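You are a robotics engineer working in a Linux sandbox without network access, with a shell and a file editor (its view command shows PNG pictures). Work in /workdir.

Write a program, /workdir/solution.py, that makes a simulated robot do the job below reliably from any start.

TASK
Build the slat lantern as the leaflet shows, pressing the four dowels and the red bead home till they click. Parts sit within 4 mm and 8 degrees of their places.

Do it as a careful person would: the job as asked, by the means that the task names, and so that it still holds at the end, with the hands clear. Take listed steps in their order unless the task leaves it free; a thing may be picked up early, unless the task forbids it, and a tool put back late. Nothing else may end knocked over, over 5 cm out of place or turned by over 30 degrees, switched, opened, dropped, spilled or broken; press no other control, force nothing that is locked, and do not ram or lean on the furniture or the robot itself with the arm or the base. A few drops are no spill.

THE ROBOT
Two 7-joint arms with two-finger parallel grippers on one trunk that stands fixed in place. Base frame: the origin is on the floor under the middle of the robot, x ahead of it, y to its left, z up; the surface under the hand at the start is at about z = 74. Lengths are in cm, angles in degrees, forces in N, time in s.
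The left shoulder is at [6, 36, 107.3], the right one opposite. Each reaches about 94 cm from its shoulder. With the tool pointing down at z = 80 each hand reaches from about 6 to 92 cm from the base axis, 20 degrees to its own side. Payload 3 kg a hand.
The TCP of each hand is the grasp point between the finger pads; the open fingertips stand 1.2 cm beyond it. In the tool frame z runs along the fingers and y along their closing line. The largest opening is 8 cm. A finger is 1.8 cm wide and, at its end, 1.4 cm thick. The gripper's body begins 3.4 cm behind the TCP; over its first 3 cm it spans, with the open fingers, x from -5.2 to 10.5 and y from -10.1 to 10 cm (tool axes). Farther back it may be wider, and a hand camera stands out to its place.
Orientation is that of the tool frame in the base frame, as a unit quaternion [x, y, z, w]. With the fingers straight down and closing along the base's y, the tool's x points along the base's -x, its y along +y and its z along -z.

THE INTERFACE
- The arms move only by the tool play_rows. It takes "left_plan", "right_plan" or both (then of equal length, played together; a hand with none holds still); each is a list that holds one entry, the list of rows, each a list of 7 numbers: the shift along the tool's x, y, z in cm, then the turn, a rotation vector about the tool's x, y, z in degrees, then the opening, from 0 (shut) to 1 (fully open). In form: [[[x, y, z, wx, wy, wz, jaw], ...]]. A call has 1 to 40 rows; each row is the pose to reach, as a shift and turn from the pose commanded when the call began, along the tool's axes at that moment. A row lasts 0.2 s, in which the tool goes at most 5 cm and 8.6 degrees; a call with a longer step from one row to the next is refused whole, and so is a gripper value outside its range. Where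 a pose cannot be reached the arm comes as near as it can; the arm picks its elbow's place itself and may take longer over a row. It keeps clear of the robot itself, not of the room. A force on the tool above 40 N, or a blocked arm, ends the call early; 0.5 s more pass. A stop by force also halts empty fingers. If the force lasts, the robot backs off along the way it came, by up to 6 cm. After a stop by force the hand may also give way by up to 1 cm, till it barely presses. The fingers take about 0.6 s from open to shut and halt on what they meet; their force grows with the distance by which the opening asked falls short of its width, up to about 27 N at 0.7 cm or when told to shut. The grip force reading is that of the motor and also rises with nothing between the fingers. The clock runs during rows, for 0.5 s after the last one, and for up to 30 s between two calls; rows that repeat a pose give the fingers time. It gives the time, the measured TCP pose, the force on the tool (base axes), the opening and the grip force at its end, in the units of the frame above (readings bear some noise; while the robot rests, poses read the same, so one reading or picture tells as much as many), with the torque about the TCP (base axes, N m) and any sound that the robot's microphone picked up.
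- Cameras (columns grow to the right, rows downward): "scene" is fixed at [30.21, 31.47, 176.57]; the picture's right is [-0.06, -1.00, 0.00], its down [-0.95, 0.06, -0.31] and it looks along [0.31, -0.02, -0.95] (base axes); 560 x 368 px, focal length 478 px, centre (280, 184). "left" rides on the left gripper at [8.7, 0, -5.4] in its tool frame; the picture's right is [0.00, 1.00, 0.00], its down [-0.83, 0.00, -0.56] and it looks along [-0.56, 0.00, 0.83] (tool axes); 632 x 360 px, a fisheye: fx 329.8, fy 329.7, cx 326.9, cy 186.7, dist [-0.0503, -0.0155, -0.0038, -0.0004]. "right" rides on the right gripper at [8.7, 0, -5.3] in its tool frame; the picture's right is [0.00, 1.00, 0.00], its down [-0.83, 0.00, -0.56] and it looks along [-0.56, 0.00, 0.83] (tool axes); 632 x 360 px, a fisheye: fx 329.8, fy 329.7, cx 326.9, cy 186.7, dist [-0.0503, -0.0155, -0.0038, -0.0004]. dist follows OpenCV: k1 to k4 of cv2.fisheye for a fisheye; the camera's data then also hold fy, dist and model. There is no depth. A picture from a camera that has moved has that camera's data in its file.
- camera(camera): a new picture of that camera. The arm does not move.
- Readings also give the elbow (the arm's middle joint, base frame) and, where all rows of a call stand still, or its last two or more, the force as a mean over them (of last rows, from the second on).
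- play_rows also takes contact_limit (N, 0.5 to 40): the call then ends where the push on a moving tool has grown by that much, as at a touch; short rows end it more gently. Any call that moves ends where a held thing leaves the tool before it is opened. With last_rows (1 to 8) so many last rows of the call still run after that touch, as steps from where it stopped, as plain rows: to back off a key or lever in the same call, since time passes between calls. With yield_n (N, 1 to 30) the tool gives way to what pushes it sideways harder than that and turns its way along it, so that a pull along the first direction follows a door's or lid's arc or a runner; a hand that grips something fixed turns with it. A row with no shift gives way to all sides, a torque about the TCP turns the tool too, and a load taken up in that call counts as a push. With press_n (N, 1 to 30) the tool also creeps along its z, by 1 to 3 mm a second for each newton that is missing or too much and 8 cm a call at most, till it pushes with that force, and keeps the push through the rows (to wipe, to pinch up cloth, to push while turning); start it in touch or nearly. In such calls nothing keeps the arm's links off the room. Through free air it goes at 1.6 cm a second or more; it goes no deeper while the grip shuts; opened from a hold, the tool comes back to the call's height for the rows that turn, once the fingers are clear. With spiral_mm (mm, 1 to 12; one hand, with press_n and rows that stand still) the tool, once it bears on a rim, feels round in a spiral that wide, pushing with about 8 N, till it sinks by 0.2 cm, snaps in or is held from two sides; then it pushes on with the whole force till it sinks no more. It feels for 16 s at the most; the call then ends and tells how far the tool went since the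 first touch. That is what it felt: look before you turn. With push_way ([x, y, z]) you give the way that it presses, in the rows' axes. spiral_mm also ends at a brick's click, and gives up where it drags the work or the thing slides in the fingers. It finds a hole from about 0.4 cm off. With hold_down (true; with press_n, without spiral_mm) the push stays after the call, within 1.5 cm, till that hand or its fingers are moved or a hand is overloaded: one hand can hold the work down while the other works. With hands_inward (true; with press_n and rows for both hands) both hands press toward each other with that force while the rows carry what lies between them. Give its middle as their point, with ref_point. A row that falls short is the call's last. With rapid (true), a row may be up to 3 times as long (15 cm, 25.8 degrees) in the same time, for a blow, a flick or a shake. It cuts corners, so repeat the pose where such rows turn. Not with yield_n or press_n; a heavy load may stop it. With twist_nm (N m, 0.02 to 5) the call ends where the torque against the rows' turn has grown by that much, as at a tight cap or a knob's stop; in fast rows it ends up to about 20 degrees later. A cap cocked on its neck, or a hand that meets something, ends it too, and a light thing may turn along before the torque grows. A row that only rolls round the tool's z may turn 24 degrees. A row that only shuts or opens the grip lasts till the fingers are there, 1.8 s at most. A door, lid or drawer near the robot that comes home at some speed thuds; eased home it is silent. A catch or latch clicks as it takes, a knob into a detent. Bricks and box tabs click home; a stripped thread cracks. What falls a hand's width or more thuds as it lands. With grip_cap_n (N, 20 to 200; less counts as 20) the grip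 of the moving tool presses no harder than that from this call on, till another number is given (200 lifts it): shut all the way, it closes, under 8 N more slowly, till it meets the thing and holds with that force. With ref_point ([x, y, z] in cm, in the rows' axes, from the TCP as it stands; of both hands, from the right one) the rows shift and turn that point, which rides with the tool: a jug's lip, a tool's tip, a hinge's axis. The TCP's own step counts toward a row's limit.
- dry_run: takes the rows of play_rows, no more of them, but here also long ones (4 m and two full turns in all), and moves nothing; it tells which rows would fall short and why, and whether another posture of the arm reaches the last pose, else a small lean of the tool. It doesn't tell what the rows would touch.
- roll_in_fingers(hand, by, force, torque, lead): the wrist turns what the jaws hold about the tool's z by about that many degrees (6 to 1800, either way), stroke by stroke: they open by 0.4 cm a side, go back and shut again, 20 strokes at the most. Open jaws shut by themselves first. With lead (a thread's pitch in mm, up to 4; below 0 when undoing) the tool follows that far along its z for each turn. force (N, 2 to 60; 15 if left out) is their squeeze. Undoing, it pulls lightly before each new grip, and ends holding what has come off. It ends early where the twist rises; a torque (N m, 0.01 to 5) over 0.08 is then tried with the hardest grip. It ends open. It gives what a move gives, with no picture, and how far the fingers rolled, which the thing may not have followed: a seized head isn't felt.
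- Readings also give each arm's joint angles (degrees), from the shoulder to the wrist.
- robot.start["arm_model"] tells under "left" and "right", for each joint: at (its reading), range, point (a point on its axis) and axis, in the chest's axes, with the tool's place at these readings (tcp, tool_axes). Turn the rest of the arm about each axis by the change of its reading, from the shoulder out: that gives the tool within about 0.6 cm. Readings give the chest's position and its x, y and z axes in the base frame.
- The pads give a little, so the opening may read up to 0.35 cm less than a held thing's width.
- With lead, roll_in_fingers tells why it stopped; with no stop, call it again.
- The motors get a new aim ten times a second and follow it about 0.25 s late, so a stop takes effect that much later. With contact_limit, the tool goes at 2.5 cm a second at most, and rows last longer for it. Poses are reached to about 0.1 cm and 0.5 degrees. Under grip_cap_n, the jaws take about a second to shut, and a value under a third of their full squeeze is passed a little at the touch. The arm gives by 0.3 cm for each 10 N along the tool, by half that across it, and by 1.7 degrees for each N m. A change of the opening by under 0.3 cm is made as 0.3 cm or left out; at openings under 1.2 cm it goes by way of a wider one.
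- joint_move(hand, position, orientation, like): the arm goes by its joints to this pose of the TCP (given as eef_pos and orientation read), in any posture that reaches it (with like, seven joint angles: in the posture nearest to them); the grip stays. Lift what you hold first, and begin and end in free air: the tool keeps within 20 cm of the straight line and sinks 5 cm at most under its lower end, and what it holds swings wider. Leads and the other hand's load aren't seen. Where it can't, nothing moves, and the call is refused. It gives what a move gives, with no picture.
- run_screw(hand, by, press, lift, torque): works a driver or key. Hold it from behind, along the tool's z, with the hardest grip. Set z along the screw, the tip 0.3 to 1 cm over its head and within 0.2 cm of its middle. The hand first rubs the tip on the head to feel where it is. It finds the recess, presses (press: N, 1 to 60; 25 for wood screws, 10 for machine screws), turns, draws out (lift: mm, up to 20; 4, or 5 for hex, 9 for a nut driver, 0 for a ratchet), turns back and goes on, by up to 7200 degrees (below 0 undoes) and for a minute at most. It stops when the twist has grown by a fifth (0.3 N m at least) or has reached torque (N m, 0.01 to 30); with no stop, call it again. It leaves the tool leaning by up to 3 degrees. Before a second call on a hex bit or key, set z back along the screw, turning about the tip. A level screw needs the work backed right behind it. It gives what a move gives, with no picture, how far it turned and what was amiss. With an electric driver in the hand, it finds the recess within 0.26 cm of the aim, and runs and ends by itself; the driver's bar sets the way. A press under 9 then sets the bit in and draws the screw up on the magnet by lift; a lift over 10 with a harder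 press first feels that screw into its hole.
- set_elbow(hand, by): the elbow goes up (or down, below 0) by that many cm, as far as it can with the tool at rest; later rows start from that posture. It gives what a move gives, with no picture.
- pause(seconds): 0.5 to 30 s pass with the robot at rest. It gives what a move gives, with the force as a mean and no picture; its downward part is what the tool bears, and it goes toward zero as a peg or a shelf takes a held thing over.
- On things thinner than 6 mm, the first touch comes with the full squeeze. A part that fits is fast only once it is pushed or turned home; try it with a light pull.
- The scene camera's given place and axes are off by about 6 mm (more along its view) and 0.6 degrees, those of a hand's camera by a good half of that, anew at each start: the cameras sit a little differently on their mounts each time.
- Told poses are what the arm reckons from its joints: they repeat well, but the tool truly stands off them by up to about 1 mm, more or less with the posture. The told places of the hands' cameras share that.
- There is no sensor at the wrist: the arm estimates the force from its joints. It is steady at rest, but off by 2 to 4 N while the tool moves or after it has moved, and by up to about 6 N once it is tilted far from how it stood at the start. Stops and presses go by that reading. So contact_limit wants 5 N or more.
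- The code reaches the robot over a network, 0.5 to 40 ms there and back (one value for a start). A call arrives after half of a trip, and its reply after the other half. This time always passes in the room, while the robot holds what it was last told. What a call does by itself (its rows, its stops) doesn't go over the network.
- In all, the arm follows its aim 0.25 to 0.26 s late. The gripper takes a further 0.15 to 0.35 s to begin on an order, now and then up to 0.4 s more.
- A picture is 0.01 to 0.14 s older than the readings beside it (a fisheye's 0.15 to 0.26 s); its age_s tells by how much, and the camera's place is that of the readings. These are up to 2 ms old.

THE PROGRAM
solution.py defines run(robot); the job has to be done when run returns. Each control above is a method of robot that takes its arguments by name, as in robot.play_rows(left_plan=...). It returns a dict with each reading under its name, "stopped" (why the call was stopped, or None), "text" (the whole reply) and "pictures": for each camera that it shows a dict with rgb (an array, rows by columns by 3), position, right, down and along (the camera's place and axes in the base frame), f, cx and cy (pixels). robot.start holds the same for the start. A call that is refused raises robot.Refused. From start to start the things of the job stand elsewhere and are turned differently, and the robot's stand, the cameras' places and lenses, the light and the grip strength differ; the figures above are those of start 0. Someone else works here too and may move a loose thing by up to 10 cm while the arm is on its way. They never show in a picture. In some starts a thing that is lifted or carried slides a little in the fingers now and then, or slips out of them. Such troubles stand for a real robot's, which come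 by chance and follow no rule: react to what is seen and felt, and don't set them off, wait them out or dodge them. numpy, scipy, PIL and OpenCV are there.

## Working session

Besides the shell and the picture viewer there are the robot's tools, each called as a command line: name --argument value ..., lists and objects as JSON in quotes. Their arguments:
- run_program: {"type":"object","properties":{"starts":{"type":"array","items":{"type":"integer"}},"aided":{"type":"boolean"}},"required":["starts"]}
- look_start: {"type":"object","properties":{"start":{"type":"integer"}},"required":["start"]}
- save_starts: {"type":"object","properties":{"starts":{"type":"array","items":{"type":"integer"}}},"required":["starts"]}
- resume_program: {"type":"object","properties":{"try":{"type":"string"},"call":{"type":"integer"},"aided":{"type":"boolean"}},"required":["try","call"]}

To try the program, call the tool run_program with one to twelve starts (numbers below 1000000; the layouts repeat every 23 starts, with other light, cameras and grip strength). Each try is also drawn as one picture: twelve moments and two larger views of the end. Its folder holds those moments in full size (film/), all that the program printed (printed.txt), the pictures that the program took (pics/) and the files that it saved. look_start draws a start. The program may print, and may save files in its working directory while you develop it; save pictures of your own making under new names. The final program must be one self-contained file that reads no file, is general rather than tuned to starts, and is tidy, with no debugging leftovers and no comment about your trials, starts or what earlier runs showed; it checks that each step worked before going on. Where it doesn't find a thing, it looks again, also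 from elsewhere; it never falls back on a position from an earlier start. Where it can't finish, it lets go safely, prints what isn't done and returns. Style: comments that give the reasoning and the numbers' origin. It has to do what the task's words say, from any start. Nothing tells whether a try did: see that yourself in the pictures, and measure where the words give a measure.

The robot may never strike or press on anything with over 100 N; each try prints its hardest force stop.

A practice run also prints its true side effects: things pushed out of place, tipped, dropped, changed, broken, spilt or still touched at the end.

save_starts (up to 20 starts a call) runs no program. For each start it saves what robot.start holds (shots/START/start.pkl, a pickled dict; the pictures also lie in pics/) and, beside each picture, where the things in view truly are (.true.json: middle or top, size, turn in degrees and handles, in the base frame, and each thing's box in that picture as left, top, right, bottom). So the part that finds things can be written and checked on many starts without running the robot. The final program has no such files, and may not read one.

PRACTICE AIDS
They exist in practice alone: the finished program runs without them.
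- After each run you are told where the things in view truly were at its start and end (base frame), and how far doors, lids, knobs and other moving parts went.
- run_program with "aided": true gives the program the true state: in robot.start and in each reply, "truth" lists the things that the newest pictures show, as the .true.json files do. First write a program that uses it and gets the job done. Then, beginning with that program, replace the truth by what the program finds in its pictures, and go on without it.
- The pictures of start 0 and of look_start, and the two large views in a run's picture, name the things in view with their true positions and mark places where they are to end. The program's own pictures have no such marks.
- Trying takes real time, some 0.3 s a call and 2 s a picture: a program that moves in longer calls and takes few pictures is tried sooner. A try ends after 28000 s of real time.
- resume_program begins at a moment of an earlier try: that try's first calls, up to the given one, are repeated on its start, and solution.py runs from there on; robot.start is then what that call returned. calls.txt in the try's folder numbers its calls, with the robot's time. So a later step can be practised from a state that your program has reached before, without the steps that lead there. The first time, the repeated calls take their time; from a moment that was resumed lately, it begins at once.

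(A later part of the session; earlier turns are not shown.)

```bash
cd /workdir && cat dev/parts/70_grips* 
```

```text
# ---------------------------------------------------------------------------------------------
# Grips and places
# ---------------------------------------------------------------------------------------------
# How high over a standing thing's foot the fingertips stay. They have to clear the ring (tea light),
# the plate (roof) and the knob (bead). The smooth shade is taken as deep as the gripper's body allows.
FLOORS = {"slat": 0.3, "light": 0.8, "shade": 3.0, "dowel": 7.6, "roof": 0.9, "bead": 0.45}
PRESSED = ("dowel", "bead")
FRAIL = ("light", "shade")  # thin plastic and glass get the softest grip that there is
PAD = 0.45  # the point of the pads, beyond the TCP, that is put on the thing's axis
HOVER = 6.5  # a hand looks from this high over its grip; a whole slat is in view from there
ACROSS = np.array([0.0, 1.0, 0.0])  # the closing line, in the tool frame

# How far the closing line may be askew and lean. A dowel is so thin that it may be far askew.
SLANTS = {"slat": list(itertools.product((0, -15, 15, -30, 30, -40, 40), (0, -6, 6, -12, 12))),
          "dowel": list(itertools.product((-15, 15, -30, 30, -45, 45, -60, 60), (0,)))}

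Grip = namedtuple("Grip", "cost pose opening pitch offset skew")


def width_of(load):
    """How wide a load is between the fingers."""
    if load.kind == "slat":
        return SLAT_WIDE if abs(load.pose.rot[1, 1]) > 0.7 else SLAT_HIGH
    return 2 * (KNOB_RADIUS if load.kind == "roof" else load.high[0])


def pinch(spot, yaw, pitch, lean=0.0, opening=0.0):
    """The tool's pose with the pads over a spot and the lowest corner of the fingertips level with it."""
    pose = tool(spot, yaw, pitch) @ Pose(rot=turn("x", lean))
    return pose.lifted(np.abs(pose.rot[2]) @ [0.9, opening / 2 + 1.4, TIP - PAD]) @ Pose([0, 0, -PAD])


def grip_spots(thing, bearing):
    """Where the fingertips may go on a thing, by their offset from its middle; and the hand's yaws."""
    if thing.kind != "slat" and thing.pose.tilt < 8:
        spots = {0: thing.pose.outward(UP * FLOORS[thing.kind])}
        if thing.kind == "shade":  # a higher grip keeps the hand over more of what stands around
            spots[2] = spots[0] + 1.2 * UP
        if thing.kind == "light":  # by its plastic flame it can be fetched from 0.8 farther away
            spots[4] = thing.pose.outward(UP * (LIGHT_HIGH + 0.3)) - 0.25 * turn("z", bearing)[:, 0]
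        return spots, bearing + np.arange(0, 360, 15)
    x, y, z = thing.pose.rot.T
    if thing.kind == "slat":
        along, across, depth = x, y if abs(y[2]) < 0.7 else z, SLAT_HIGH / 2 - FLOORS["slat"]
    else:
        along, across, depth = z, cross(UP, z), min(thing.high[0] - 0.18, 0.6)
    offsets = {"shade": (0, -1, 1, -2, 2), "light": (-0.85,), "roof": (0,), "bead": (0,)}.get(
        thing.kind, (0, -1, 1, -2, 2, -3, 3, -4, 4, -4.7, 4.7))
    spots = {d: np.maximum(thing.middle + d * along - depth * UP, [-np.inf, -np.inf, TABLE + 0.18]) for d in offsets}
    return spots, heading(across) + np.array([90, -90])


def grips(thing, arm, askew=False):
    """The ways in which an arm could reach and grip a thing, the plainest first.

    A pitch about the closing line adds reach and takes the hand away from what stands beside the
    thing; so does a grip off a slat's middle. In a tight corner the closing line may also be askew
    or lean, for the pads turn a slat or a dowel square as they shut.
    """
    bearing, found = heading(thing.pose.pos - arm.shoulder), []
    spots, yaws = grip_spots(thing, bearing)
    width = width_of(held(thing, tool(thing.middle, yaws[0])))
    slants = SLANTS[thing.kind] if askew else [(0, 0)]
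    for (skew, lean), yaw, offset, pitch in itertools.product(slants, yaws, spots, (0, *range(-44, 45, 8))):
        if askew and abs(offset) + abs(skew) / 25 > max(thing.high - thing.centre) + 0.4:
            continue  # the pads would wedge its end out
        slopes = np.abs(np.tan(np.radians([skew, lean])))
        span = width * np.hypot(1, slopes[0]) + slopes @ [1.8, 1.2]
        pose = pinch(spots[offset], yaw + skew, pitch, lean, span + 0.8)
        if arm.reaches(pose):
            cost = abs(pitch) / 12 + 0.8 * abs(offset) + abs(wrap(yaw - bearing)) / 70
            cost += abs(skew) / 10 + abs(lean) / 4 + max(0, 2 - arm.spare(pose)) / 2
            found += [Grip(cost + extra, pose, span + 2 * gap, pitch, offset, skew)
                      for gap, extra in ([(0.4, 0)] if askew else [(0.75, 0), (0.4, 0.4), (0.25, 1.5)])]
    return sorted(found, key=lambda grip: grip.cost)


# A push on a lying slat or dowel: a spot on its side or in a hole and a direction, in its lying frame, and
# the longest stroke. A dowel rolls straight on; a slat that is pushed near an end turns, by up to 25 degrees.
Push = namedtuple("Push", "spot way longest in_hole", defaults=[False])
HOOK_DEEP, HOOK_GAP = 0.7, 0.3  # how far under the top the fingertips go, and how far behind the side


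def lying_frame(thing):
    """The frame of a lying slat or dowel: on the table under its middle, with x along it."""
    return frame([*thing.middle[:2], TABLE], UP, thing.pose.rot[:, np.argmax(thing.high)])


def extent(thing):
    """Half of its length, half of its width, and its height, as it lies."""
    return lying_frame(thing).inward(thing.pose.outward(thing.bounds)).max(0)


def can_push(thing):
    return thing.kind in ("slat", "dowel") and thing.rests and thing.middle[2] < TABLE + 1


def pushes(thing):
    half_long, half_wide, top = extent(thing)
    kinds = {"slat": [(0, 0, 12), (0, -25, 12), (0, 25, 12), (-4.5, 0, 3.5), (4.5, 0, 3.5)],
             "dowel": [(x, 0, 12) for x in (0, -2.4, 2.4, -4.8, 4.8)]}[thing.kind]
    across = [Push(np.array([x, -side * half_wide, top]), side * turn("z", swerve)[:, 1], longest)
              for x, swerve, longest in kinds for side in (1, -1)]
    return across + [Push(np.array([-side * half_long, 0, top]), np.array([side, 0, 0]), 12) for side in (1, -1)]


def pulls(thing):
    """Pushes by a hole, for a slat that has no room for a finger beside it."""
    ways = (((1, 0, 0), 12), ((0, 1, 0), 3.5), ((0, -1, 0), 3.5)) if thing.stands else ()
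    return [Push(np.array([side * HOLE, 0, SLAT_HIGH]), side * np.array(way), longest, True)
            for way, longest in ways for side in (1, -1)]


def pushed(thing, push, length):
    """The thing after a stroke. With even friction a slat turns about a point 2.8 beyond its middle."""
    x, stroke = push.spot[0], Pose(push.way * length)
    if thing.kind == "slat" and x != 0 and push.way[1] != 0:
        pivot = np.array([-2.8 * np.sign(x), 0, 0])
        angle = np.degrees(np.arctan(push.way[1] * length / (x - pivot[0])))
        stroke = Pose(pivot, turn("z", angle)) @ Pose(-pivot)
    return thing.at(lying_frame(thing) @ stroke @ lying_frame(thing).inverse() @ thing.pose)


def hooks(thing, arm, push):
    """The ways to put the shut fingertips just behind the spot of a push, the plainest first.

    The hand is 20 cm wide along its closing line but thin across it, so that it gets behind a slat
    that lies too near to the wall to be gripped.
    """
    edges = np.array(list(itertools.product((-0.9, 0.9), (-1.4, 1.4), np.linspace(-1, TIP, 23))))
    inward, deep = lying_frame(thing).rot @ np.round(push.way), min(HOOK_DEEP, push.spot[2] - 0.22)
    found = []
    for yaw, pitch in itertools.product(range(0, 360, 15), range(-40, 41, 8)):
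        hand = tool((0, 0, 0), heading(inward) + yaw, pitch)
        points = hand.outward(edges)
        lowest = points[:, 2].min()
        points = points[points[:, 2] <= lowest + deep + 0.05]
        ahead = points @ inward
        bearing = points[ahead > ahead.max() - 0.02].mean(0)  # a corner, or the middle of a face
        pose = hand.shifted(lying_frame(thing).outward(push.spot) - HOOK_GAP * inward - [*bearing[:2], lowest + deep])
        if arm.reaches(pose):
            cost = abs(pitch) / 12 + (yaw % 90 > 0) * 3 + abs(wrap(heading(inward) + yaw)) / 140
            found.append(Grip(cost, pose, 0.0, pitch, yaw, 0))
    return sorted(found, key=lambda grip: grip.cost)


def claws(slat, arm, push):
    """The ways to put a corner of the shut fingertips just over a hole, the plainest first.

    The corner dips in by 0.15 cm. That takes the slat along, as mere friction would not, provided
    that both of the flat edges that rise from the corner trail behind it.
    """
    way, found = slat.pose.rot @ push.way, []
    for yaw, pitch, lean in itertools.product(range(0, 360, 15), (16, 24, 32, -16, -24, -32, -40), (12, -12)):
        hand = tool((0, 0, 0), heading(way) + yaw, pitch) @ Pose(rot=turn("x", lean))
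        low = -np.sign(hand.rot[2, :2])
        corner = hand.outward([*(low * [0.9, 1.4]), TIP])
        pose = hand.shifted(slat.pose.outward(push.spot) + 0.15 * way + 0.25 * UP - corner)
        if min(low * (way @ hand.rot[:, :2])) > -0.15 and arm.reaches(pose):
            found.append(Grip(abs(abs(pitch) - 22) / 8, pose, 0.0, pitch, yaw, 0))
    return sorted(found, key=lambda grip: grip.cost)


def held(thing, pose, width=None):
    """The thing in the frame of the tool that grips it: the pads turn it square and draw it to their middle.

    Its top is toward the wrist where it has a choice, and a round thing's y axis is laid along the
    closing line. The width, if given, tells by which faces a slat is held.
    """
    own = pose.inverse() @ thing.pose
    _, y, z = own.rot.T
    if thing.kind == "slat":
        flat = abs(y[1]) > abs(z[1]) if width is None else width > (SLAT_WIDE + SLAT_HIGH) / 2 - 0.06
        face = y if flat else z
    else:
        face = unit(ACROSS - z * z[1])
    own = Pose([0, 0, PAD], from_vector(swing(face * np.sign(face[1]), ACROSS))) @ own.shifted([0, 0, -PAD])
    own = own.shifted(-ACROSS * own.outward(thing.centre)[1])
    if thing.kind in REVERSIBLE and own.rot[2, 2] > 0.14:
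        own = thing.at(own).turned(OVER).pose
    if thing.is_round:
        own = frame(own.pos, own.rot[:, 2], cross(ACROSS, own.rot[:, 2]))
    # Of these two only the lower part is looked for: their tops lie in the hand's shadow, unless the
    # tea light hangs by its flame.
    foot = {"light": [(0, LIGHT_RADIUS - 0.1), (0.1, LIGHT_RADIUS)], "bead": BEAD_FOOT}.get(thing.kind)
    if foot and own.inward([0, 0, PAD])[2] < LIGHT_HIGH + 0.6:
        radius, high = foot[-1][1], {"light": LIGHT_HIGH, "bead": BEAD_HIGH}[thing.kind]
        lower = Round(foot + [(high / 2, radius)], LOOKS[thing.name][0])
        return Thing(thing.name, own, [lower, post(radius, high / 2, high)])
    return Thing(thing.name, own)


def squaring(thing, grip):
    """The thing on its way, as the pads of an askew grip turn it square."""
    pads = Pose(grip.pose.outward([0, 0, PAD]))
    angles = np.linspace(grip.skew, 0, abs(grip.skew) // 12, endpoint=False)
    return [thing.at(pads @ Pose(rot=turn("z", angle)) @ pads.inverse() @ thing.pose) for angle in angles]


def approach(pose):
    """The way to a grip, along the fingers; the thing is in the middle of the picture all along it."""
    return [pose @ Pose([0, 0, -HOVER * share]) for share in (1, 0.6, 0.3, 0)]


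def lift_off(thing, pose):
    """Where the hand rises to from a grip: straight up, a dowel till it is out of its hole."""
    return pose.lifted(2.8 if thing.kind == "dowel" else 1.0)


def places(name, done):
    """Where the next part of this name may go, in the base's frame; done lists the parts there."""
    kind, top = name.split()[-1], BASE_HIGH
    if kind == "dowel":
        spots = [standing(x, y, 0, top - DOWEL_SUNK) for x in (-HOLE, HOLE) for y in (-HOLE, HOLE)]
    elif kind == "slat":
        # The lowest pair lies along the base's grain, each further one across the one before.
        layer = LAYERS.index(name.split()[0])
        spots = [standing(0, 0, 90 * layer, top + layer * SLAT_HIGH) @ Pose([0, y, 0]) for y in (-HOLE, HOLE)]
    else:
        top += {"roof": len(LAYERS) * SLAT_HIGH, "bead": len(LAYERS) * SLAT_HIGH + KNOB_TOP}.get(kind, 0)
        spots = [standing(0, 0, 0, top)]
    return [s for s in spots if not any(t.name == name and norm(t.place.pos - s.pos) < 3 for t in done)]


DOWEL_TOP = BASE_HIGH - DOWEL_SUNK + DOWEL_LONG


def entry(name):
    """How high over the base's foot a part is when it begins to engage, and when it is let go.

    A slat is let go on the dowels as soon as the inner finger comes to the shade's rim.
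    """
    kind, seat = name.split()[-1], places(name, [])[0].pos[2]
    if kind == "slat":
        return DOWEL_TOP, BASE_HIGH + SHADE_HIGH
    return {"light": BASE_HIGH + RING_HIGH, "shade": BASE_HIGH + FLAME_TOP, "dowel": BASE_HIGH,
            "roof": DOWEL_TOP, "bead": seat + PIN_TOP - KNOB_TOP}[kind], seat
```

```bash
cd /workdir && cat dev/parts/75_plan* 
```

```text
# ---------------------------------------------------------------------------------------------
# Planning
# ---------------------------------------------------------------------------------------------
# A way to get at a thing. Its action is to "build" it in (the goal is a place on the base), to "shift"
# it (to a pose on the table) or to "push" it (by a stroke); blockers have to be moved first.
Option = namedtuple("Option", "cost arm thing action grip goal blockers")


def aim_height(name):
    """How high over the base's foot a part is lined up: still clear of it, should it slide."""
    return entry(name)[0] + slide_of(name) + 0.5


def rests_for(thing):
    """How a thing may be put down, the best first, each with a cost.

    One grip turns a thing by a quarter at the most, about the closing line. So a slat that has
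    fallen on its side is first stood on end, and then laid flat by its other faces. With a thing
    as low as the bead, the table leaves the hand no room for a full quarter.
    """
    upright = thing.stands or isinstance(thing, Seated)
    rests = [(UPRIGHT, 5)] if upright or thing.kind != "dowel" else []
    if not upright:
        rests += {"slat": [(ON_END, 8)], "light": [(TIPPED, 8)], "bead": [(TIPPED, 8)]}.get(thing.kind, [])
        rests += [(ON_SIDE, 30)] if thing.kind not in ("roof", "shade") else []
    return rests


def is_built_in(thing):
    return isinstance(thing, Seated) and thing.holder.kind == "base"


def room_for(option):
    """The room that the hand takes for an option."""
    poses = [option.grip.pose]
    if option.action == "push":
        push, length = option.goal
        poses += [poses[0].shifted(lying_frame(option.thing).rot @ push.way * length * share) for share in (0.5, 1)]
    return [HAND.at(pose) for pose in poses]


def up_to_free(options):
    """The options up to the first that nothing is in the way of."""
    for option in options:
        yield option
        if not option.blockers:
            return


class Planner(Bench):
    """Chooses grips, places and what to move first."""

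    @property
    def base(self):
        for base in self.named("base"):
            return base
        raise Trouble("the base isn't to be seen")

    def lantern(self):
        """The room that the finished lantern takes."""
        return Thing("lantern", self.base.pose, [block(SLAT_LONG, SLAT_LONG, DOWEL_TOP)])

    def is_fresh(self, grip):
        """Whether a grip is unlike those that have failed."""
        return not any(norm(grip.pose.pos - pose.pos) < 0.8
                       and norm(to_vector(pose.rot.T @ grip.pose.rot)) < 10 for pose in self.failed)

    def movable(self, things):
        return all(t in self.things and t.kind in FLOORS and not is_built_in(t) for t in things)

    def blockers(self, arm, space, poses, width):
        """The parts in the way of these poses, or None if something is that can't be moved."""
        found = set()
        for pose in poses:
            found |= in_way(arm, space, pose, width)
            if arm.spare(pose) < -0.5 or not self.movable(found):
                return None
        return found

    def is_clear(self, arm, space, poses, width, room=None):
        """Whether a hand can take all of these poses without moving anything first."""
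        return all(arm.reaches(p) and not in_way(arm, space, p, width, room=room)
                   for p in poses) and arm.can_lean(poses[0], space)

    @staticmethod
    def ends(arm, load, spot):
        """The load's poses that suit a spot, each with the tool's pose; the easiest for the wrist first."""
        ends = [(spot @ t, spot @ t @ load.pose.inverse()) for t in turns_of(load)]
        return sorted(ends, key=lambda end: abs(arm.roll(end[1]) + ROLL_MIDDLE))

    def best_place(self, arm, load, room=None):
        """The place on the lantern, turned as suits the hand, where a load can go; or None."""
        space, opening = self.space(), width_of(load) + 0.8
        heights = (entry(load.name)[1], aim_height(load.name))
        spots = [self.base.pose @ place for place in places(load.name, self.on(self.base))]
        # The far places come first, so that the hand never has to lean over what it has built.
        for spot in sorted(spots, key=lambda spot: -norm(spot.pos - arm.shoulder)):
            for pose, end in self.ends(arm, load, spot):
                poses = [end.lifted(TABLE + z - spot.pos[2]) for z in heights]
                if self.is_clear(arm, space, poses, opening, room):
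                    return self.base.pose.inverse() @ pose
        return None

    def spots(self, thing, rest, waiting=()):
        """Poses on the table where a thing would be easy to take, the best first.

        Best are those in the middle of the front but back from its edge, with room for a finger all
        round, and apart from the options that are waiting for the room. To right a thing the hand
        has to lean far over, so what isn't upright is kept apart from what is tall.
        """
        def is_easy(laid):
            if rest is UPRIGHT:
                return any(self.blockers(self.left, space, approach(g.pose), g.opening) == set()
                           for g in grips(laid, self.left)[:18] if g.cost < 3)
            options = (option for arm in (self.left, self.right) for option in self.build_options(laid, arm))
            return thing.kind != "dowel" or any(not option.blockers for option in options)

        space = self.space(without=[thing], also=[self.lantern()])
        others = [t for t in self.things if t is not thing]
        parts, found = Space(others, [hand for option in waiting for hand in room_for(option)]), []
        if rest is UPRIGHT:
            apart = [t for t in others if t in self.loose and not t.stands and thing.high[2] > 3]
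            yaws, most = (0,) if thing.is_round else (0, 90), 40
        else:
            apart = [t for t in others if t.kind in ("base", "shade")]
            yaws, most = ((0, 45, 90, 135), 12) if thing.kind == "dowel" else ((0, 90, 180, 270), 160)
        apart += [option.thing for option in waiting]
        for x, y, yaw in itertools.product(np.arange(3, 30, 1.5), np.arange(-69, -8, 1.5), yaws):
            laid = thing.laid(self.room.corner.outward([x, y, 0]), turn("z", yaw) @ rest)
            on_table = self.room.on_table(laid.pose.outward(laid.bounds), 0.6).all()
            if on_table and not parts.touched(laid, 1.2):
                cost = abs(x - 10) + 6 * max(0, 8 - x) + abs(y + 40) / 2 + yaw % 180 / 12
                cost += 30 * len(parts.touched(laid, 2.4))
                cost += sum(4 * max(0, 22 - norm(laid.middle - t.middle)) for t in apart)
                found.append((cost + 100 * (norm(laid.middle - thing.middle) < 6), laid))
        ranked = (laid for _, laid in sorted(found, key=lambda f: f[0]))
        yield from itertools.islice((laid.pose for laid in ranked if is_easy(laid)), most)

    def free_spot(self, arm, load, spots):
        """The first of the spots, turned as suits the hand, where it can put the load down; or None."""
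        space, opening = self.space(also=self.other(arm).resting_body()), width_of(load) + 0.8
        for spot in spots:
            for pose, end in self.ends(arm, load, spot):
                # Where the fingertips would meet the table first, the load is let go a little over it.
                short = TABLE + 0.2 - arm.finger_pair(end, opening).lowest
                poses = approach(end.lifted(max(short, 0)))[::-1] + [end.lifted(3)]
                if short < 0.8 and self.is_clear(arm, space, poses, opening):
                    return pose
        return None

    def grip_options(self, thing, arm, goal_for, action, extra=0, askew=False):
        """The options by a grip; goal_for tells where the thing can go when it is held in some way."""
        space, goals, tried = self.space(also=self.other(arm).resting_body()), {}, []
        for grip in grips(thing, arm, askew):
            poor = thing.kind not in PRESSED and (abs(grip.offset) > 2 or grip.cost > 7)
            poor |= thing.kind != "dowel" and thing.pose.tilt > 30
            if not self.is_fresh(grip) or action == "build" and poor:
                continue
            poses = approach(grip.pose)[::-1] + [lift_off(thing, grip.pose)]
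            blockers = self.blockers(arm, space, poses, grip.opening)
            if blockers is None or thing in blockers:
                continue
            blockers |= {t for s in squaring(thing, grip) for t in space.touched(s, 0.05)} - {thing, self.room.table}
            if not self.movable(blockers) or any(b <= blockers for b in tried):
                continue
            load = held(thing, grip.pose)
            key = (*np.round(load.pose.pos * 4), *np.round(load.pose.rot.ravel() * 20))
            if key not in goals:
                goals[key] = goal_for(load)
            if goals[key] and arm.can_lean(grip.pose, space):
                tried.append(blockers)
                yield Option(grip.cost + extra, arm, thing, action, grip, goals[key], blockers)

    def build_options(self, thing, arm):
        return self.grip_options(thing, arm, lambda load: self.best_place(arm, load), "build")

    def shift_options(self, thing, arm, waiting, rest, extra, askew=False):
        spots = lru_cache(lambda: list(self.spots(thing, rest, waiting)))
        return self.grip_options(thing, arm, lambda load: self.free_spot(arm, load, spots()), "shift", extra, askew)

    def sweep(self, thing, push):
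        """The lengths of a push that a thing has room for, each with the parts that it would meet."""
        rest, swept = self.space(without=[thing], also=[self.lantern()]), set()
        beside = rest.touched(thing, 0.4)  # these it may brush along
        for length in np.arange(1.5, push.longest + 0.1, 1):
            end = pushed(thing, push, length)
            swept = swept | rest.touched(end, 0.4) - beside | rest.touched(end, -0.2)
            core = end.pose.outward(end.centre + 0.7 * (end.bounds - end.centre))
            if not self.movable(swept) or not self.room.on_table(core).all():
                return
            yield length, swept

    def freeing(self, thing, arm, push):
        """The lengths of a push that take a thing to where it can be gripped, each with the parts in the way."""
        rest, tried, least = self.space(without=[thing], also=[self.lantern()]), [], 2 * extent(thing)[1] + 0.6
        for length, swept in self.sweep(thing, push):
            end = pushed(thing, push, length)
            # It may not go quite as reckoned, so a grip has to be free a little earlier, too.
            earlier = pushed(thing, push, length - 0.6).pose @ end.pose.inverse()
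            for grip in [g for g in grips(end, arm) if g.cost < 7 and g.opening > least][:80]:
                poses = [grip.pose, earlier @ grip.pose, approach(grip.pose)[0]]
                blockers = self.blockers(arm, rest, poses, grip.opening)
                if blockers is not None and not any(b <= swept | blockers for b in tried):
                    tried.append(swept | blockers)
                    yield length, swept | blockers
            if any(b <= swept for b in tried):
                return

    def push_options(self, thing, arm, push, strokes):
        """The options for a push, by strokes that are given with the parts in their way."""
        space, rest = (self.space(without=ones, also=self.other(arm).resting_body()) for ones in ([], [thing]))
        way = lying_frame(thing).rot @ push.way
        if push.in_hole and not self.room.on_table(thing.pose.outward(push.spot), 0.5):
            return
        checked = ((hook, self.blockers(arm, space, approach(hook.pose)[::-1], 0))
                   for hook in (claws if push.in_hole else hooks)(thing, arm, push) if self.is_fresh(hook))
        starts = list(itertools.islice((c for c in checked if c[1] is not None and thing not in c[1]), 20))
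        for length, in_front in strokes if starts else ():
            for hook, above in starts:
                poses = [hook.pose.shifted(way * d) for d in np.arange(length + HOOK_GAP, 0, -1.5)]
                along = self.blockers(arm, rest, poses + approach(poses[0])[:-1], 0)
                if along is not None and all(arm.reaches(p) for p in poses):
                    yield Option(5 + hook.cost + length / 4, arm, thing, "push", hook, (push, length),
                                 in_front | above | along)
                    if above | along <= in_front:
                        break

    def searches(self, things, build, awkward, waiting):
        """Groups of searches for options, from the plain ones to the awkward ones, if these are wanted."""
        def by_strokes(kinds):
            return [itertools.chain(*(self.push_options(t, arm, push, self.freeing(t, arm, push)) for push in kinds(t)))
                    for t in loose if can_push(t) for arm in arms]

        arms, loose = (self.left, self.right), [t for t in things if self.movable([t])]
        yield [self.build_options(t, self.left) for t in things if build]
        yield [self.build_options(t, self.right) for t in things if t.kind == "dowel" and build]
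        for rank, arm in itertools.product(range(3), arms):
            yield [self.shift_options(t, arm, waiting, *rest) for t in loose for rest in rests_for(t)[rank:rank + 1]]
        yield by_strokes(pushes)
        if awkward:
            yield by_strokes(pulls)
            for arm in arms:
                yield [self.shift_options(t, arm, waiting, *rest, askew=True) for t in loose if can_push(t)
                       for rest in rests_for(t)[::2]]

    def options(self, things, build, awkward, waiting):
        """The options for some things, the best first. The plain ones spare the search for others."""
        found = []
        for group in self.searches(things, build, awkward, waiting):
            found += [option for search in group for option in up_to_free(search)]
            if any(not option.blockers for option in found):
                break
        return sorted(found, key=lambda option: option.cost + 8 * len(option.blockers))

    def first_move(self, things, build, awkward=False, waiting=(), known=None):
        """What to do first in order to get at one of the things, or None.

        waiting are the options that wait for these to be moved; known keeps the options found.
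        """
        known = {} if known is None else known
        key = (tuple(things), build)
        if key not in known:
            known[key] = self.options(things, build, awkward, waiting)
        for option in known[key]:
            if not option.blockers:
                return option
            if option.blockers & {o.thing for o in waiting} or len(waiting) >= 3:
                continue
            moves = [self.first_move([b], False, awkward, (*waiting, option), known) for b in option.blockers]
            if all(moves):
                return min(moves, key=lambda move: move.cost)
        return None

    def detour(self, thing):
        """A push, of a thing or of one beside it, that frees nothing yet but opens a way to do so; or else
        the one that brings the thing most toward the open middle of the front; or None."""
        near = [t for t in self.loose if can_push(t) and thing.distance(t.skin()).min() < 3]
        middle, best, most = self.room.corner.outward([10, -25, 0]), None, 0.5
        for kinds, part, arm in itertools.product((pushes, pulls), near, (self.left, self.right)):
            for push in kinds(part):
                options = self.push_options(part, arm, push, list(self.sweep(part, push)))
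                for option in [o for o in options if not o.blockers]:
                    before, after = copy.copy(part), pushed(part, *option.goal)
                    part.pose = after.pose
                    leads_on = option.goal[1] in (3.5, 7.5) and self.first_move([thing], True)
                    part.pose = before.pose
                    if leads_on:
                        return option
                    gain = norm(before.middle - middle) - norm(after.middle - middle)
                    if gain > most and part is thing:
                        best, most = option, gain
        return best

    def hemmed_in(self, thing):
        """Whether a part lies so near to the base that the growing lantern would bar every grip."""
        if norm(thing.pose.pos - self.base.pose.pos) > 20 or thing.kind not in ("slat", "roof", "bead"):
            return False
        space = self.space(without=self.seated, also=[self.lantern()])
        return all(self.blockers(self.left, space, approach(g.pose), g.opening) is None
                   for g in grips(thing, self.left) if g.cost < 5)
```

```bash
cd /workdir && cat dev/parts/90_job* dev/parts/80_hands*
```

```text
# ---------------------------------------------------------------------------------------------
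# The job
# ---------------------------------------------------------------------------------------------
STEPS = ("tea light", "shade", "dowel", *(colour + " slat" for colour in LAYERS), "roof", "bead")
MOST_MOVES, MOST_TROUBLES = 120, 8


class Builder(Fitter):
    """Works through the leaflet, and takes stock anew whenever something has gone amiss."""

    def open_steps(self):
        done = [t for t in self.seated if is_built_in(t) and t.home]
        return [name for name in STEPS if places(name, done)]

    def next_option(self, name):
        """The next move toward putting in a part of this name."""
        parts = [t for t in self.things if t.name == name and not is_built_in(t)]
        if not parts:
            raise Trouble(f"no {name} is to be found")
        # What has fallen is seen to first, for it may lie on the lantern. What the lantern would hem
        # in is taken away while there is still room over the base. The farthest dowel takes the
        # most slanting grip, which suits the farthest hole.
        firsts = [([t], t.name == name) for t in self.loose
                  if not t.stands and (t.name == name or t.kind in ("dowel", "slat"))]
        if name in ("shade", "dowel"):
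            firsts.append(([t for t in self.loose if self.hemmed_in(t)], False))
        if name == "dowel":
            firsts.append(([max(parts, key=lambda t: norm(t.pose.pos - self.left.shoulder))], True))
        moves = (self.first_move(*first, awkward) for first in [*firsts, (parts, True)] for awkward in (False, True))
        options = itertools.chain(moves, (self.detour(t) for t in parts))
        for option in filter(None, options):
            return option
        self.failed.clear()
        raise Trouble(f"there is no way to get at the {name}")

    def advance(self, name):
        """Makes one move toward putting in a part of this name."""
        keep(self)  # DEV
        for part in self.on(self.base):
            if not part.home:
                return self.press_home(part)
        for arm in (self.left, self.right):
            if arm.load:
                return self.seat(arm) if arm.load.name == name else self.set_aside(arm)
        _, arm, thing, action, grip, goal, _ = self.next_option(name)
        trace("=====", name, ":", action, thing.name, arm.side, thing.pose.pos, grip.pitch, grip.offset, grip.opening, goal)  # DEV
        self.park(self.other(arm))
        if action == "push":
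            self.push(arm, thing, grip, *goal)
        elif action == "shift":
            self.pick(arm, thing, grip, goal.lifted(2))
            self.set_aside(arm, goal)
        else:
            self.pick(arm, thing, grip, (self.base.pose @ goal).lifted(aim_height(name) - goal.pos[2]))
            self.seat(arm)

    def set_aside(self, arm, goal=None):
        """Puts a load down: at a goal, or back where it came from, or else on a free spot; at worst
        just as it hangs from an upright hand."""
        load, source = arm.carried(), arm.source
        first = [goal] if goal else [source.pose] if source.stands or isinstance(source, Seated) else []
        rests = [rest for rest, _ in rests_for(load)] + [DOWN @ arm.load.pose.rot]
        spot = self.free_spot(arm, arm.load, itertools.chain(first, *(self.spots(load, r) for r in rests)))
        if spot is None:
            raise Trouble(f"there is no room to put the {load.name} down")
        in_rack = isinstance(source, Seated) and norm(spot.pos - source.pose.pos) < 0.1
        thing = source if in_rack else Thing(load.name, spot)
        thing.pose = spot
        self.park(self.other(arm))
        self.put_down(arm, thing)

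    def free_hands(self):
        """Opens the fingers that have lost their load, and puts down what is still held, if it can."""
        for arm in (self.left, self.right):
            try:
                if arm.load and holds(arm, arm.load):
                    self.set_aside(arm)
            except Trouble as trouble:
                print(trouble)
                trace("TROUBLE too", trouble)  # DEV
            if arm.load and not holds(arm, arm.load):
                self.let_go(arm, 4)

    def seek_missing(self, views):
        """Seeks the parts whose places aren't known. The one that was to go in next may have fallen in."""
        name = self.open_steps()[0]
        for place in places(name, self.on(self.base)) if self.named("base") else ():
            part = Seated(name, self.base, place)
            part.home = part.kind not in PRESSED
            if name in self.missing() and self.sits_right(part, best_views(part, views, [self.room.leaflet], 3)):
                self.seated.append(part)
        for name in self.missing():
            # The dowels are found with their rack; until then, its edges could be taken for them.
            if name in self.missing() and (name != "dowel" or self.named("rack")):
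                self.seek(name, views)

    def recover(self):
        """Frees the hands and takes stock; if something stays missing, from other places as well."""
        self.free_hands()
        for offset in (0, ELSEWHERE):
            self.seek_missing(self.resurvey(offset))
            if not self.missing() or not self.open_steps():
                return

    def build(self):
        """Goes on till all is done, or till too much has gone amiss over one part."""
        troubles, amiss = Counter(), bool(self.missing())
        for _ in range(MOST_MOVES):
            try:
                if amiss and self.open_steps():
                    self.recover()
                amiss = False
                if not self.open_steps():
                    return self.centre_roof()
                self.advance(self.open_steps()[0])
            except Trouble as trouble:
                print(trouble)
                trace("TROUBLE", trouble)  # DEV
                amiss, stage = True, sum(map(is_built_in, self.seated))
                troubles[stage] += 1
                if troubles[stage] > MOST_TROUBLES:
                    return

    def finish(self):
        """Empties the hands and takes them away. A load that has no place is let go where it touches down."""
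        self.free_hands()
        for arm in (self.left, self.right):
            if arm.load:
                self.lower(arm, arm.pose.lifted(TABLE - arm.carried().lowest))
                self.let_go(arm)
        for arm in (self.left, self.right):
            self.park(arm)


def run(robot):
    robot = Spy(robot)  # DEV
    builder = Builder(robot)
    builder.survey = lambda survey=builder.survey: resumed(builder) or survey()  # DEV
    try:
        builder.survey()
        builder.build()
        builder.finish()
    except Trouble as trouble:
        print(trouble)
    undone = builder.open_steps()
    print("Not done: " + ", ".join(undone) if undone else "The lantern is built.")
# ---------------------------------------------------------------------------------------------
# Handling parts
# ---------------------------------------------------------------------------------------------
def holds(arm, load):
    """Whether the opening is that of the load; the pads give by up to 0.35."""
    widths = [width_of(load), 2 * FLAME_RADIUS] if load.kind == "light" else [width_of(load)]
    return any(-0.5 < arm.width - width < 0.25 for width in widths)


def ways_to_sit(arm):
    """Starts for a fit of the load, each with its freedom and with how far it may lead.

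    The pads leave a load free in their own plane only: it may slide down and swing about them.
    One view can't tell the bead's depth from its height, so it is first taken not to have slid.
    """
    load, pads = arm.carried(), arm.pose @ Pose([0, 0, PAD])
    if load.kind == "bead":
        yield load, (0.3, 0.1, 0, 0, 0, 0), 0.4
        yield load, (0.05, 0.1, 1, 0, 0.5, 0), 1.5
        return
    squeezed = np.abs(arm.load.pose.rot[1]).round()  # its axis along the closing line
    freedom = np.r_[1 - 0.9 * squeezed, (0.6 + 7.4 * squeezed) * [1, 1, not load.is_round]]
    for slide, swung in [(0, 0), *itertools.product((0.8, 1.8), (0, -20, 20))]:
        pose = pads @ Pose(rot=turn("y", swung)) @ pads.inverse() @ load.pose.lifted(-slide)
        yield load.at(pose), (0.3, 0.3, 1, 3, 3, 3) if load.kind == "roof" else freedom, 5


class Handler(Planner):
    """Picks parts up, pushes them and puts them down."""

    def reach_for(self, arm, thing, pose, then=()):
        """Looks at a thing from above a grip, and goes down to that grip.

        then are the poses that are to follow, for which the elbow is set beforehand.
        """
        own = thing.pose.inverse() @ pose
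        self.failed.append(pose)  # till it has worked
        self.travel(arm, arm.drawn_in(approach(pose)[0]), [pose, *then])
        view = self.look(arm)
        found = self.is_there(getattr(thing, "holder", thing), [view])
        snap("over " + thing.name, [view], [thing])  # DEV
        if not found:
            self.failed.pop()
            self.loose = [t for t in self.loose if t is not thing]
            raise Trouble(f"the {thing.name} isn't where it was")
        way = approach(thing.pose @ own)
        arm.move(way[1], way[-1], pace=0.5, settle=1, contact_limit=TOUCH)
        trace("down", arm.pose.pos - way[-1].pos, arm.force, arm.joints)  # DEV
        if not arm.pose.close_to(way[-1]):
            arm.move(way[0])
            raise Trouble(f"the fingers met something on their way to the {thing.name}")
        self.failed.pop()

    @staticmethod
    def lower(arm, goal, pace=0.25, limit=7.0):
        """Goes down gently till it touches; gives how far short of the goal it ended."""
        arm.move(goal, pace=pace, contact_limit=limit)
        trace("lower", arm.pose.pos - goal.pos, arm.force, arm.width)  # DEV
        return arm.pose.pos[2] - goal.pos[2]

    @staticmethod
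    def draw_back(arm):
        arm.move(arm.drawn_in(approach(arm.pose)[0]), pace=2, settle=2)

    def pick(self, arm, thing, grip, bound):
        """Grips and lifts a thing; bound is the pose that the thing is bound for."""
        arm.set_fingers(grip.opening)
        self.reach_for(arm, thing, grip.pose, [bound @ held(thing, grip.pose).pose.inverse()])
        pose = arm.pose
        for width in np.arange(grip.opening - 0.4, width_of(held(thing, pose)), -0.4) if grip.skew else ():
            arm.set_fingers(width)  # shut at once, they would flick the thing away instead of turning it
        arm.set_fingers(0, grip_cap_n=20 if thing.kind in FRAIL else 200)
        load = held(thing, pose, arm.width)
        trace("gripped", thing.name, arm.width, arm.force, load.pose)  # DEV
        if not holds(arm, load):
            self.failed.append(grip.pose)
            self.let_go(arm, grip.opening)
            raise Trouble(f"the fingers missed the {thing.name}")
        (self.loose if thing in self.loose else self.seated).remove(thing)
        arm.load, arm.source = load, thing
        arm.move(lift_off(thing, arm.pose), pace=1.2)
        trace("lifted", arm.width, arm.force)  # DEV
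        self.check_grip(arm)
        # The opening can't tell where along its length a slat is held, and so how far it sticks out.
        if thing.kind == "slat" and thing.stands and not self.see_load(arm, [self.look(arm)]):
            self.failed.append(grip.pose)
            raise Trouble(f"the {thing.name} isn't held as it should be")

    @staticmethod
    def check_grip(arm):
        if not holds(arm, arm.load):
            raise Trouble(f"the {arm.load.name} has slipped out of the fingers")

    def let_go(self, arm, opening=None):
        """Opens by 0.4 on each side, unless an opening is given, and draws back."""
        opening, arm.load = opening or width_of(arm.load) + 0.8, None
        arm.set_fingers(opening)
        self.draw_back(arm)

    def see_load(self, arm, views):
        """Finds how the load sits in the fingers, and tells if it could."""
        self.check_grip(arm)
        best, found = FOUND, None
        for start, freedom, farthest in ways_to_sit(arm):
            load = copy.copy(start)
            score = fit(load, views, freedom, self.things, (1.0, 0.5, 0.25, 0.15))
            trace("load", load.name, score, arm.carried().pose.inverse() @ load.pose)  # DEV
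            if score > best and norm(load.middle - start.middle) < farthest:
                best, found = score, load
            if best > 0.52:  # false fits stay under this
                break
        if found:
            arm.load = found.at(arm.pose.inverse() @ found.pose)
        found or snap("noload", views, [arm.carried()])  # DEV
        return found is not None

    def put_down(self, arm, thing):
        """Stands the load where thing is: on the table, or back in the rack."""
        def end():
            turns = [thing.pose @ t @ arm.load.pose.inverse() for t in turns_of(thing)]
            return min(turns, key=lambda pose: norm(to_vector(pose.rot.T @ planned.rot)))

        planned = thing.pose @ arm.load.pose.inverse()
        self.travel(arm, lift_off(thing, planned).lifted(slide_of(thing.name)), [planned])
        view = self.look(arm)
        self.see_load(arm, [view])  # one that points away from the camera is put down by touch alone
        snap("put " + arm.load.name, [view], [arm.carried(), thing])  # DEV
        arm.move(lift_off(thing, end()), pace=1)
        if self.lower(arm, end().lifted(-0.4)) > 1.2:
            arm.move(lift_off(thing, end()), pace=1)
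            raise Trouble(f"something is in the way of the {thing.name}")
        self.check_grip(arm)
        (self.seated if isinstance(thing, Seated) else self.loose).append(thing)
        self.let_go(arm)
        if thing.pose.tilt > 5:  # one that was let go tipped has fallen onto its feet
            thing.pose = (thing.laid(thing.middle, UPRIGHT) if thing.pose.tilt < 30 else settled(thing)).pose
        if not self.is_there(getattr(thing, "holder", thing), [self.look(arm)]):
            raise Trouble(f"the {thing.name} hasn't stayed where it was put")

    def push(self, arm, thing, hook, push, length):
        """Pushes a slat or a dowel along the table with the shut fingertips."""
        def stroke():
            return lying_frame(thing).rot @ push.way

        arm.set_fingers(0)
        self.reach_for(arm, thing, hook.pose, [hook.pose.shifted(stroke() * length)])
        if push.in_hole:
            self.lower(arm, arm.pose.lifted(-0.9), limit=5)
        start = arm.pose
        arm.move(start.shifted(stroke() * (length + HOOK_GAP)), pace=0.5, settle=1, contact_limit=TOUCH)
        gone = (arm.pose.pos - start.pos) @ stroke() - HOOK_GAP
        trace("pushed", length, gone, arm.force)  # DEV
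        arm.move(arm.pose.shifted(-HOOK_GAP * stroke()))
        thing.pose = pushed(thing, push, max(gone, 0)).pose
        self.draw_back(arm)
        self.failed.append(hook.pose)  # should it not have followed, it is tried in another way
        view = self.look(arm)
        found = self.is_there(thing, [view], (1.6, 0.8, 0.4, 0.2))
        snap("pushed", [view], [thing])  # DEV
        if not found:
            raise Trouble(f"the {thing.name} hasn't gone where it was pushed")
```

```bash
cd /workdir && cat dev/plan_test.py dev/mvload.py dev/mvwhy.py dev/resume.sh dev/trace.py; ls -d runs/* tries/* 2>/dev/null | tail -15; ls
```

```text
import sys,time; sys.path.insert(0,'/workdir/dev')
from lib import *
class R: pass
LEAF={3:(84,19.2),14:(84,17.3)}
def walk(arm,way,pace=2.5):
    n=0
    for st in way:
        if isinstance(st,Pose):
            for p in arm.line(arm.pose,st,pace)+[st]: arm.joints=arm.linkage.follow(arm.joints,p)
            arm.pose=st
        else: arm.pose,arm.joints=st;n+=1
    return n
def setup(s):
    r=R();r.start=pickle.load(open(f'/workdir/shots/{s}/start.pkl','rb'))
    P=Builder(r);o=offset(s);f=LEAF.get(s,(83.4,16))
    P.room=Room(standing(51.95,51.75+o),standing(f[0],f[1]+o))
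    P.loose=[t for t in truethings(s) if t.name!='dowel'];rack=Thing('rack',standing(79.5,-6.5+o,90));P.loose.append(rack)
    P.seated=[Seated('dowel',rack,Pose([k*4,0,.4])) for k in(-1.5,-.5,.5,1.5)]
    for c in SURV:
        if c%23==s: P.loose+=[Thing(n,Pose(p,r)) for n,p,r in pickle.load(open(f'/workdir/dev/cal/cal{c}.pkl','rb'))[1] if n=='bead']
    if not P.named('bead'): P.loose.append(Thing('bead',next(P.spots(Thing('bead',standing(0,0)),UPRIGHT))))
    walk(P.right,[P.right.rest]);walk(P.left,[tool([56,22,105],0,8)])
    for arm in (P.left,P.right):
        for x,y,z,yaw,pitch in LOOKOUTS[arm.side]:
            if go(P,arm,arm.drawn_in(P.room.corner@tool([x,y,z],yaw,pitch)))=='!': print('no lookout',arm.side,x,y)
        go(P,arm,arm.rest)
    return P
def go(P,arm,goal,then=()):
    w=P.route(arm,goal,then);L=''
    if not w: w=P.route_by_leap(arm,goal,then);L='LEAP'
    if not w and len(then)>1: w=P.route(arm,goal,then[:1]);L='SHORT'
    if not w: walk(arm,[goal]);return '!'
    top=max(p.pos[2] for p in w if isinstance(p,Pose))-max(arm.pose.pos[2],goal.pos[2])
    n=walk(arm,w);TW.append(abs(arm.joints[2]));J6.append(arm.joints[5])
    return L+'~'*n+(f'^{top:.0f}' if arm.load and top>2.6 else '')
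TW=[];J6=[]
def act(P,name,log):
    try: o=P.next_option(name)
    except Trouble: log.append(f'NONE({name}@{[tuple(t.pose.pos[:2].round(1).tolist()) for t in P.named(name)]})');raise
    t=o.thing;A=o.arm;tag=f'{t.name[0]+t.name.split()[-1][0]}{"R" if A is P.right else ""}'+(f'p{o.grip.pitch}' if o.grip.pitch else '')+(f'o{o.grip.offset}' if o.grip.offset else '')
    B=P.other(A)
    if not B.pose.close_to(B.rest): tag+=go(P,B,B.rest).replace('!','!park')
    A.width=o.grip.opening
    nxt=o.grip.pose.shifted(lying_frame(t).rot@o.goal[0].way*o.goal[1]) if o.action=='push' else (o.goal.lifted(2) if o.action=='shift' else (P.base.pose@o.goal).lifted(aim_height(t.name)-o.goal.pos[2]))@held(t,o.grip.pose).pose.inverse()
    tag+=go(P,A,A.drawn_in(approach(o.grip.pose)[0]),[o.grip.pose,nxt]).replace('!','!route');walk(A,[o.grip.pose])
    if o.action=='push':
        pu,L=o.goal;w=lying_frame(t).rot@pu.way;e=o.grip.pose.shifted(w*(L+.3));walk(A,[e,approach(e)[0]])
        t.pose=pushed(t,pu,L).pose;log.append(("PULL" if pu.in_hole else "PUSH")+f'{(w*L)[:2].round().astype(int)}{"@%.1f"%pu.spot[0] if pu.spot[0] else ""}:{tag}');return False
    load=held(t,o.grip.pose);A.width=width_of(load)
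    (P.loose if t in P.loose else P.seated).remove(t)
    walk(A,[lift_off(t,o.grip.pose)]);A.load=load
    try:
        if o.action=='shift':
            p=o.goal;e=p@load.pose.inverse()
            tag+=go(P,A,e.lifted(1+slide_of(t.name)),[e]).replace('!','!carry');walk(A,[e,approach(e)[0]])
            t=Thing(t.name,p) if isinstance(t,Seated) else t;t.pose=p;t.pose=t.laid(t.middle,UPRIGHT).pose if 5<p.tilt<30 else p;P.loose.append(t);log.append('SHIFT'+('' if t.stands else 'end' if t.pose.rot[2,0]**2>.9 else 'side')+':'+tag+str(t.pose.pos[:2].round().astype(int)));return False
        pl=o.goal;e=P.base.pose@pl@load.pose.inverse()
        tag+=go(P,A,e.lifted(aim_height(t.name)-pl.pos[2])).replace('!','!carry');e=e.lifted(entry(t.name)[1]-pl.pos[2]);walk(A,[e,A.drawn_in(approach(e)[0])])
        P.seated.append(Seated(t.name,P.base,pl));log.append(tag if tag[2:] else '.');return True
    finally: A.load=None
def whole(P,log,most=60):
    skip=set()
    for k in range(most):
        names=[n for n in P.open_steps() if n not in skip]
        if not names: return
        try: act(P,names[0],log)
        except Trouble:
            if names[0] not in('tea light','green slat'): return
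            skip.add(names[0]);P.loose=[t for t in P.loose if t.name!=names[0]]
    log.append('LOOP')
if __name__=='__main__':
  for s in [int(a) for a in sys.argv[1:]]:
    t0=time.time();P=setup(s);log=[];whole(P,log)
    print(s,f'{time.time()-t0:.0f}s tw{max(TW):.0f} j6>{min(J6):.0f}',' '.join(log),flush=True)
from why import *
from top import top
def mv(tag):
    s=int(tag.split('_')[1]);P=setup(s);L,S=pickle.load(open(f'/workdir/dev/exp/mv_{tag}.pkl','rb'))
    P.loose=[Thing(n,Pose(p,r)) for n,p,r in L];P.seated=[Seated(n,P.named(h)[0],Pose(p,r)) for n,h,p,r in S];return P
if __name__=='__main__':
    ims=[]
    for g in sys.argv[1:]:
        im=top(mv(g),6);cv2.putText(im,g,(45,30),0,.8,(0,0,0),2);ims.append(im)
    sheet(ims,3,rot=False)
from mvload import *
from collections import Counter
P=mv(sys.argv[1]);t=[x for x in P.loose if x.name=='dowel'][0] if len(sys.argv)<3 else min(P.named(sys.argv[2]),key=lambda t:norm(t.pose.pos[:2]-np.array(eval(sys.argv[3]))));sp=P.space();F=lying_frame(t)
for A in (P.left,P.right):
 for push in pulls(t)+pushes(t):
    sw=list(P.sweep(t,push))
    if not sw: continue
    H=(claws if push.in_hole else hooks)(t,A,push);ok=[h for h in H if P.blockers(A,sp,approach(h.pose),0) is not None]
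    fr=list(P.freeing(t,A,push))
    c=Counter(x.split(':')[0] for h in H for x in parts(P,A,sp,h.pose,0))
    print(A.side,'hole' if push.in_hole else 'side',F.outward(push.spot)[:2].round(1),(F.rot@push.way)[:2].round(1),'hooks',len(H),len(ok),'sweep',len(sw) and sw[-1][0],'freeing',[(float(l),[b.name for b in B]) for l,B in fr][:3],'opts',[[b.name for b in o.blockers] for o in P.push_options(t,A,push,fr)][:3],'any',[o.goal[1] for o in P.push_options(t,A,push,sw)][-1:], '' if ok else c.most_common(3))
#!/bin/bash
# resume.sh RUN CALL [extra files]: builds a solution that restores the state saved at that call
cd /workdir; r=$1; c=$2; shift 2
dev/build.sh "$@" && printf '\nRESUME = "/workdir/runs/%s/state%04d.pkl"\n' $r $c >> solution.py; ls runs/$r/state$(printf %04d $c).pkl
import pickle as _pickle, time as _time
np.set_printoptions(precision=2, suppress=True, linewidth=200)
_log = []
_calls = [0]
def trace(*a):
    def f(x):
        if isinstance(x, Pose): return f"({x.pos[0]:.2f},{x.pos[1]:.2f},{x.pos[2]:.2f} r{np.round(to_vector(x.rot),1)})"
        if isinstance(x, (float, np.floating)): return f"{x:.2f}"
        return str(x)
    with open("trace.txt", "a") as o: o.write(f"[{_calls[0]}] " + " ".join(f(x) for x in a) + "\n")
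def snap(tag, views, things):
    ims = []
    for v in views:
        im = cv2.resize(v.rgb.astype(np.uint8), None, fx=1.5, fy=1.5, interpolation=cv2.INTER_CUBIC)
        for t in things:
            for s in t.solids:
                p, n = outline(s, t.pose, v, 4); P = t.pose.outward(p)
                if len(P):
                    for u in v.project(P[v.shows(P)]): cv2.circle(im, tuple(int(k) for k in ((u + .5) * 1.5 - .5).round()), 0, (0, 255, 255), -1)
        ims.append(im[::-1, ::-1])
    cv2.imwrite(f"s{_calls[0]:04d}_{tag.replace(' ', '_')}.jpg", np.hstack(ims)[..., ::-1], [1, 92])
def keep(b):
    _pickle.dump(dict(calls=_calls[0], mounts=[(a.camera.mount, a.camera.grey, a.jaw) for a in (b.left, b.right)], room=(b.room.corner.pos, b.room.foot.pos),
        loose=[(t.name, t.pose.pos, t.pose.rot) for t in b.loose], seated=[(t.name, t.holder.name, t.place.pos, t.place.rot) for t in b.seated]), open(f"state{_calls[0]:04d}.pkl", "wb"))
def restore(b, path):
    d = _pickle.load(open(path, "rb")); _calls[0] = d["calls"]
    for a, (m, g, j) in zip((b.left, b.right), d["mounts"]): a.camera.mount, a.camera.grey, a.jaw = m, g, j
    b.room = Room(Pose(d["room"][0]), Pose(d["room"][1]))
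    b.loose = [Thing(n, Pose(p, r)) for n, p, r in d["loose"]]
    b.seated = [Seated(n, b.named(h)[0], Pose(p, r)) for n, h, p, r in d["seated"]]
class Spy:
    def __init__(s, r): s._r = r; s.start = r.start; s.Refused = r.Refused
    def __getattr__(s, n):
        def call(**k):
            _calls[0] += 1
            r = getattr(s._r, n)(**k)
            with open("replies.txt", "a") as o: o.write(f"[{_calls[0]}] {n} { {a: b for a, b in k.items() if 'plan' not in a} }\n{r['text']}\n")
            return r
        return call
DEV_TROUBLES = 30
RESUME = None
def resumed(b):
    if RESUME: restore(b, RESUME)
    return RESUME
runs/040_start172
runs/040_start173
runs/040_start174
runs/041_start175
runs/041_start176
runs/041_start177
runs/041_start178
runs/041_start179
runs/041_start180
runs/041_start181
runs/041_start182
runs/041_start183
runs/041_start184
runs/041_start185
runs/041_start186
__pycache__
dev
pics
runs
shots
solution.py
start0
v
```

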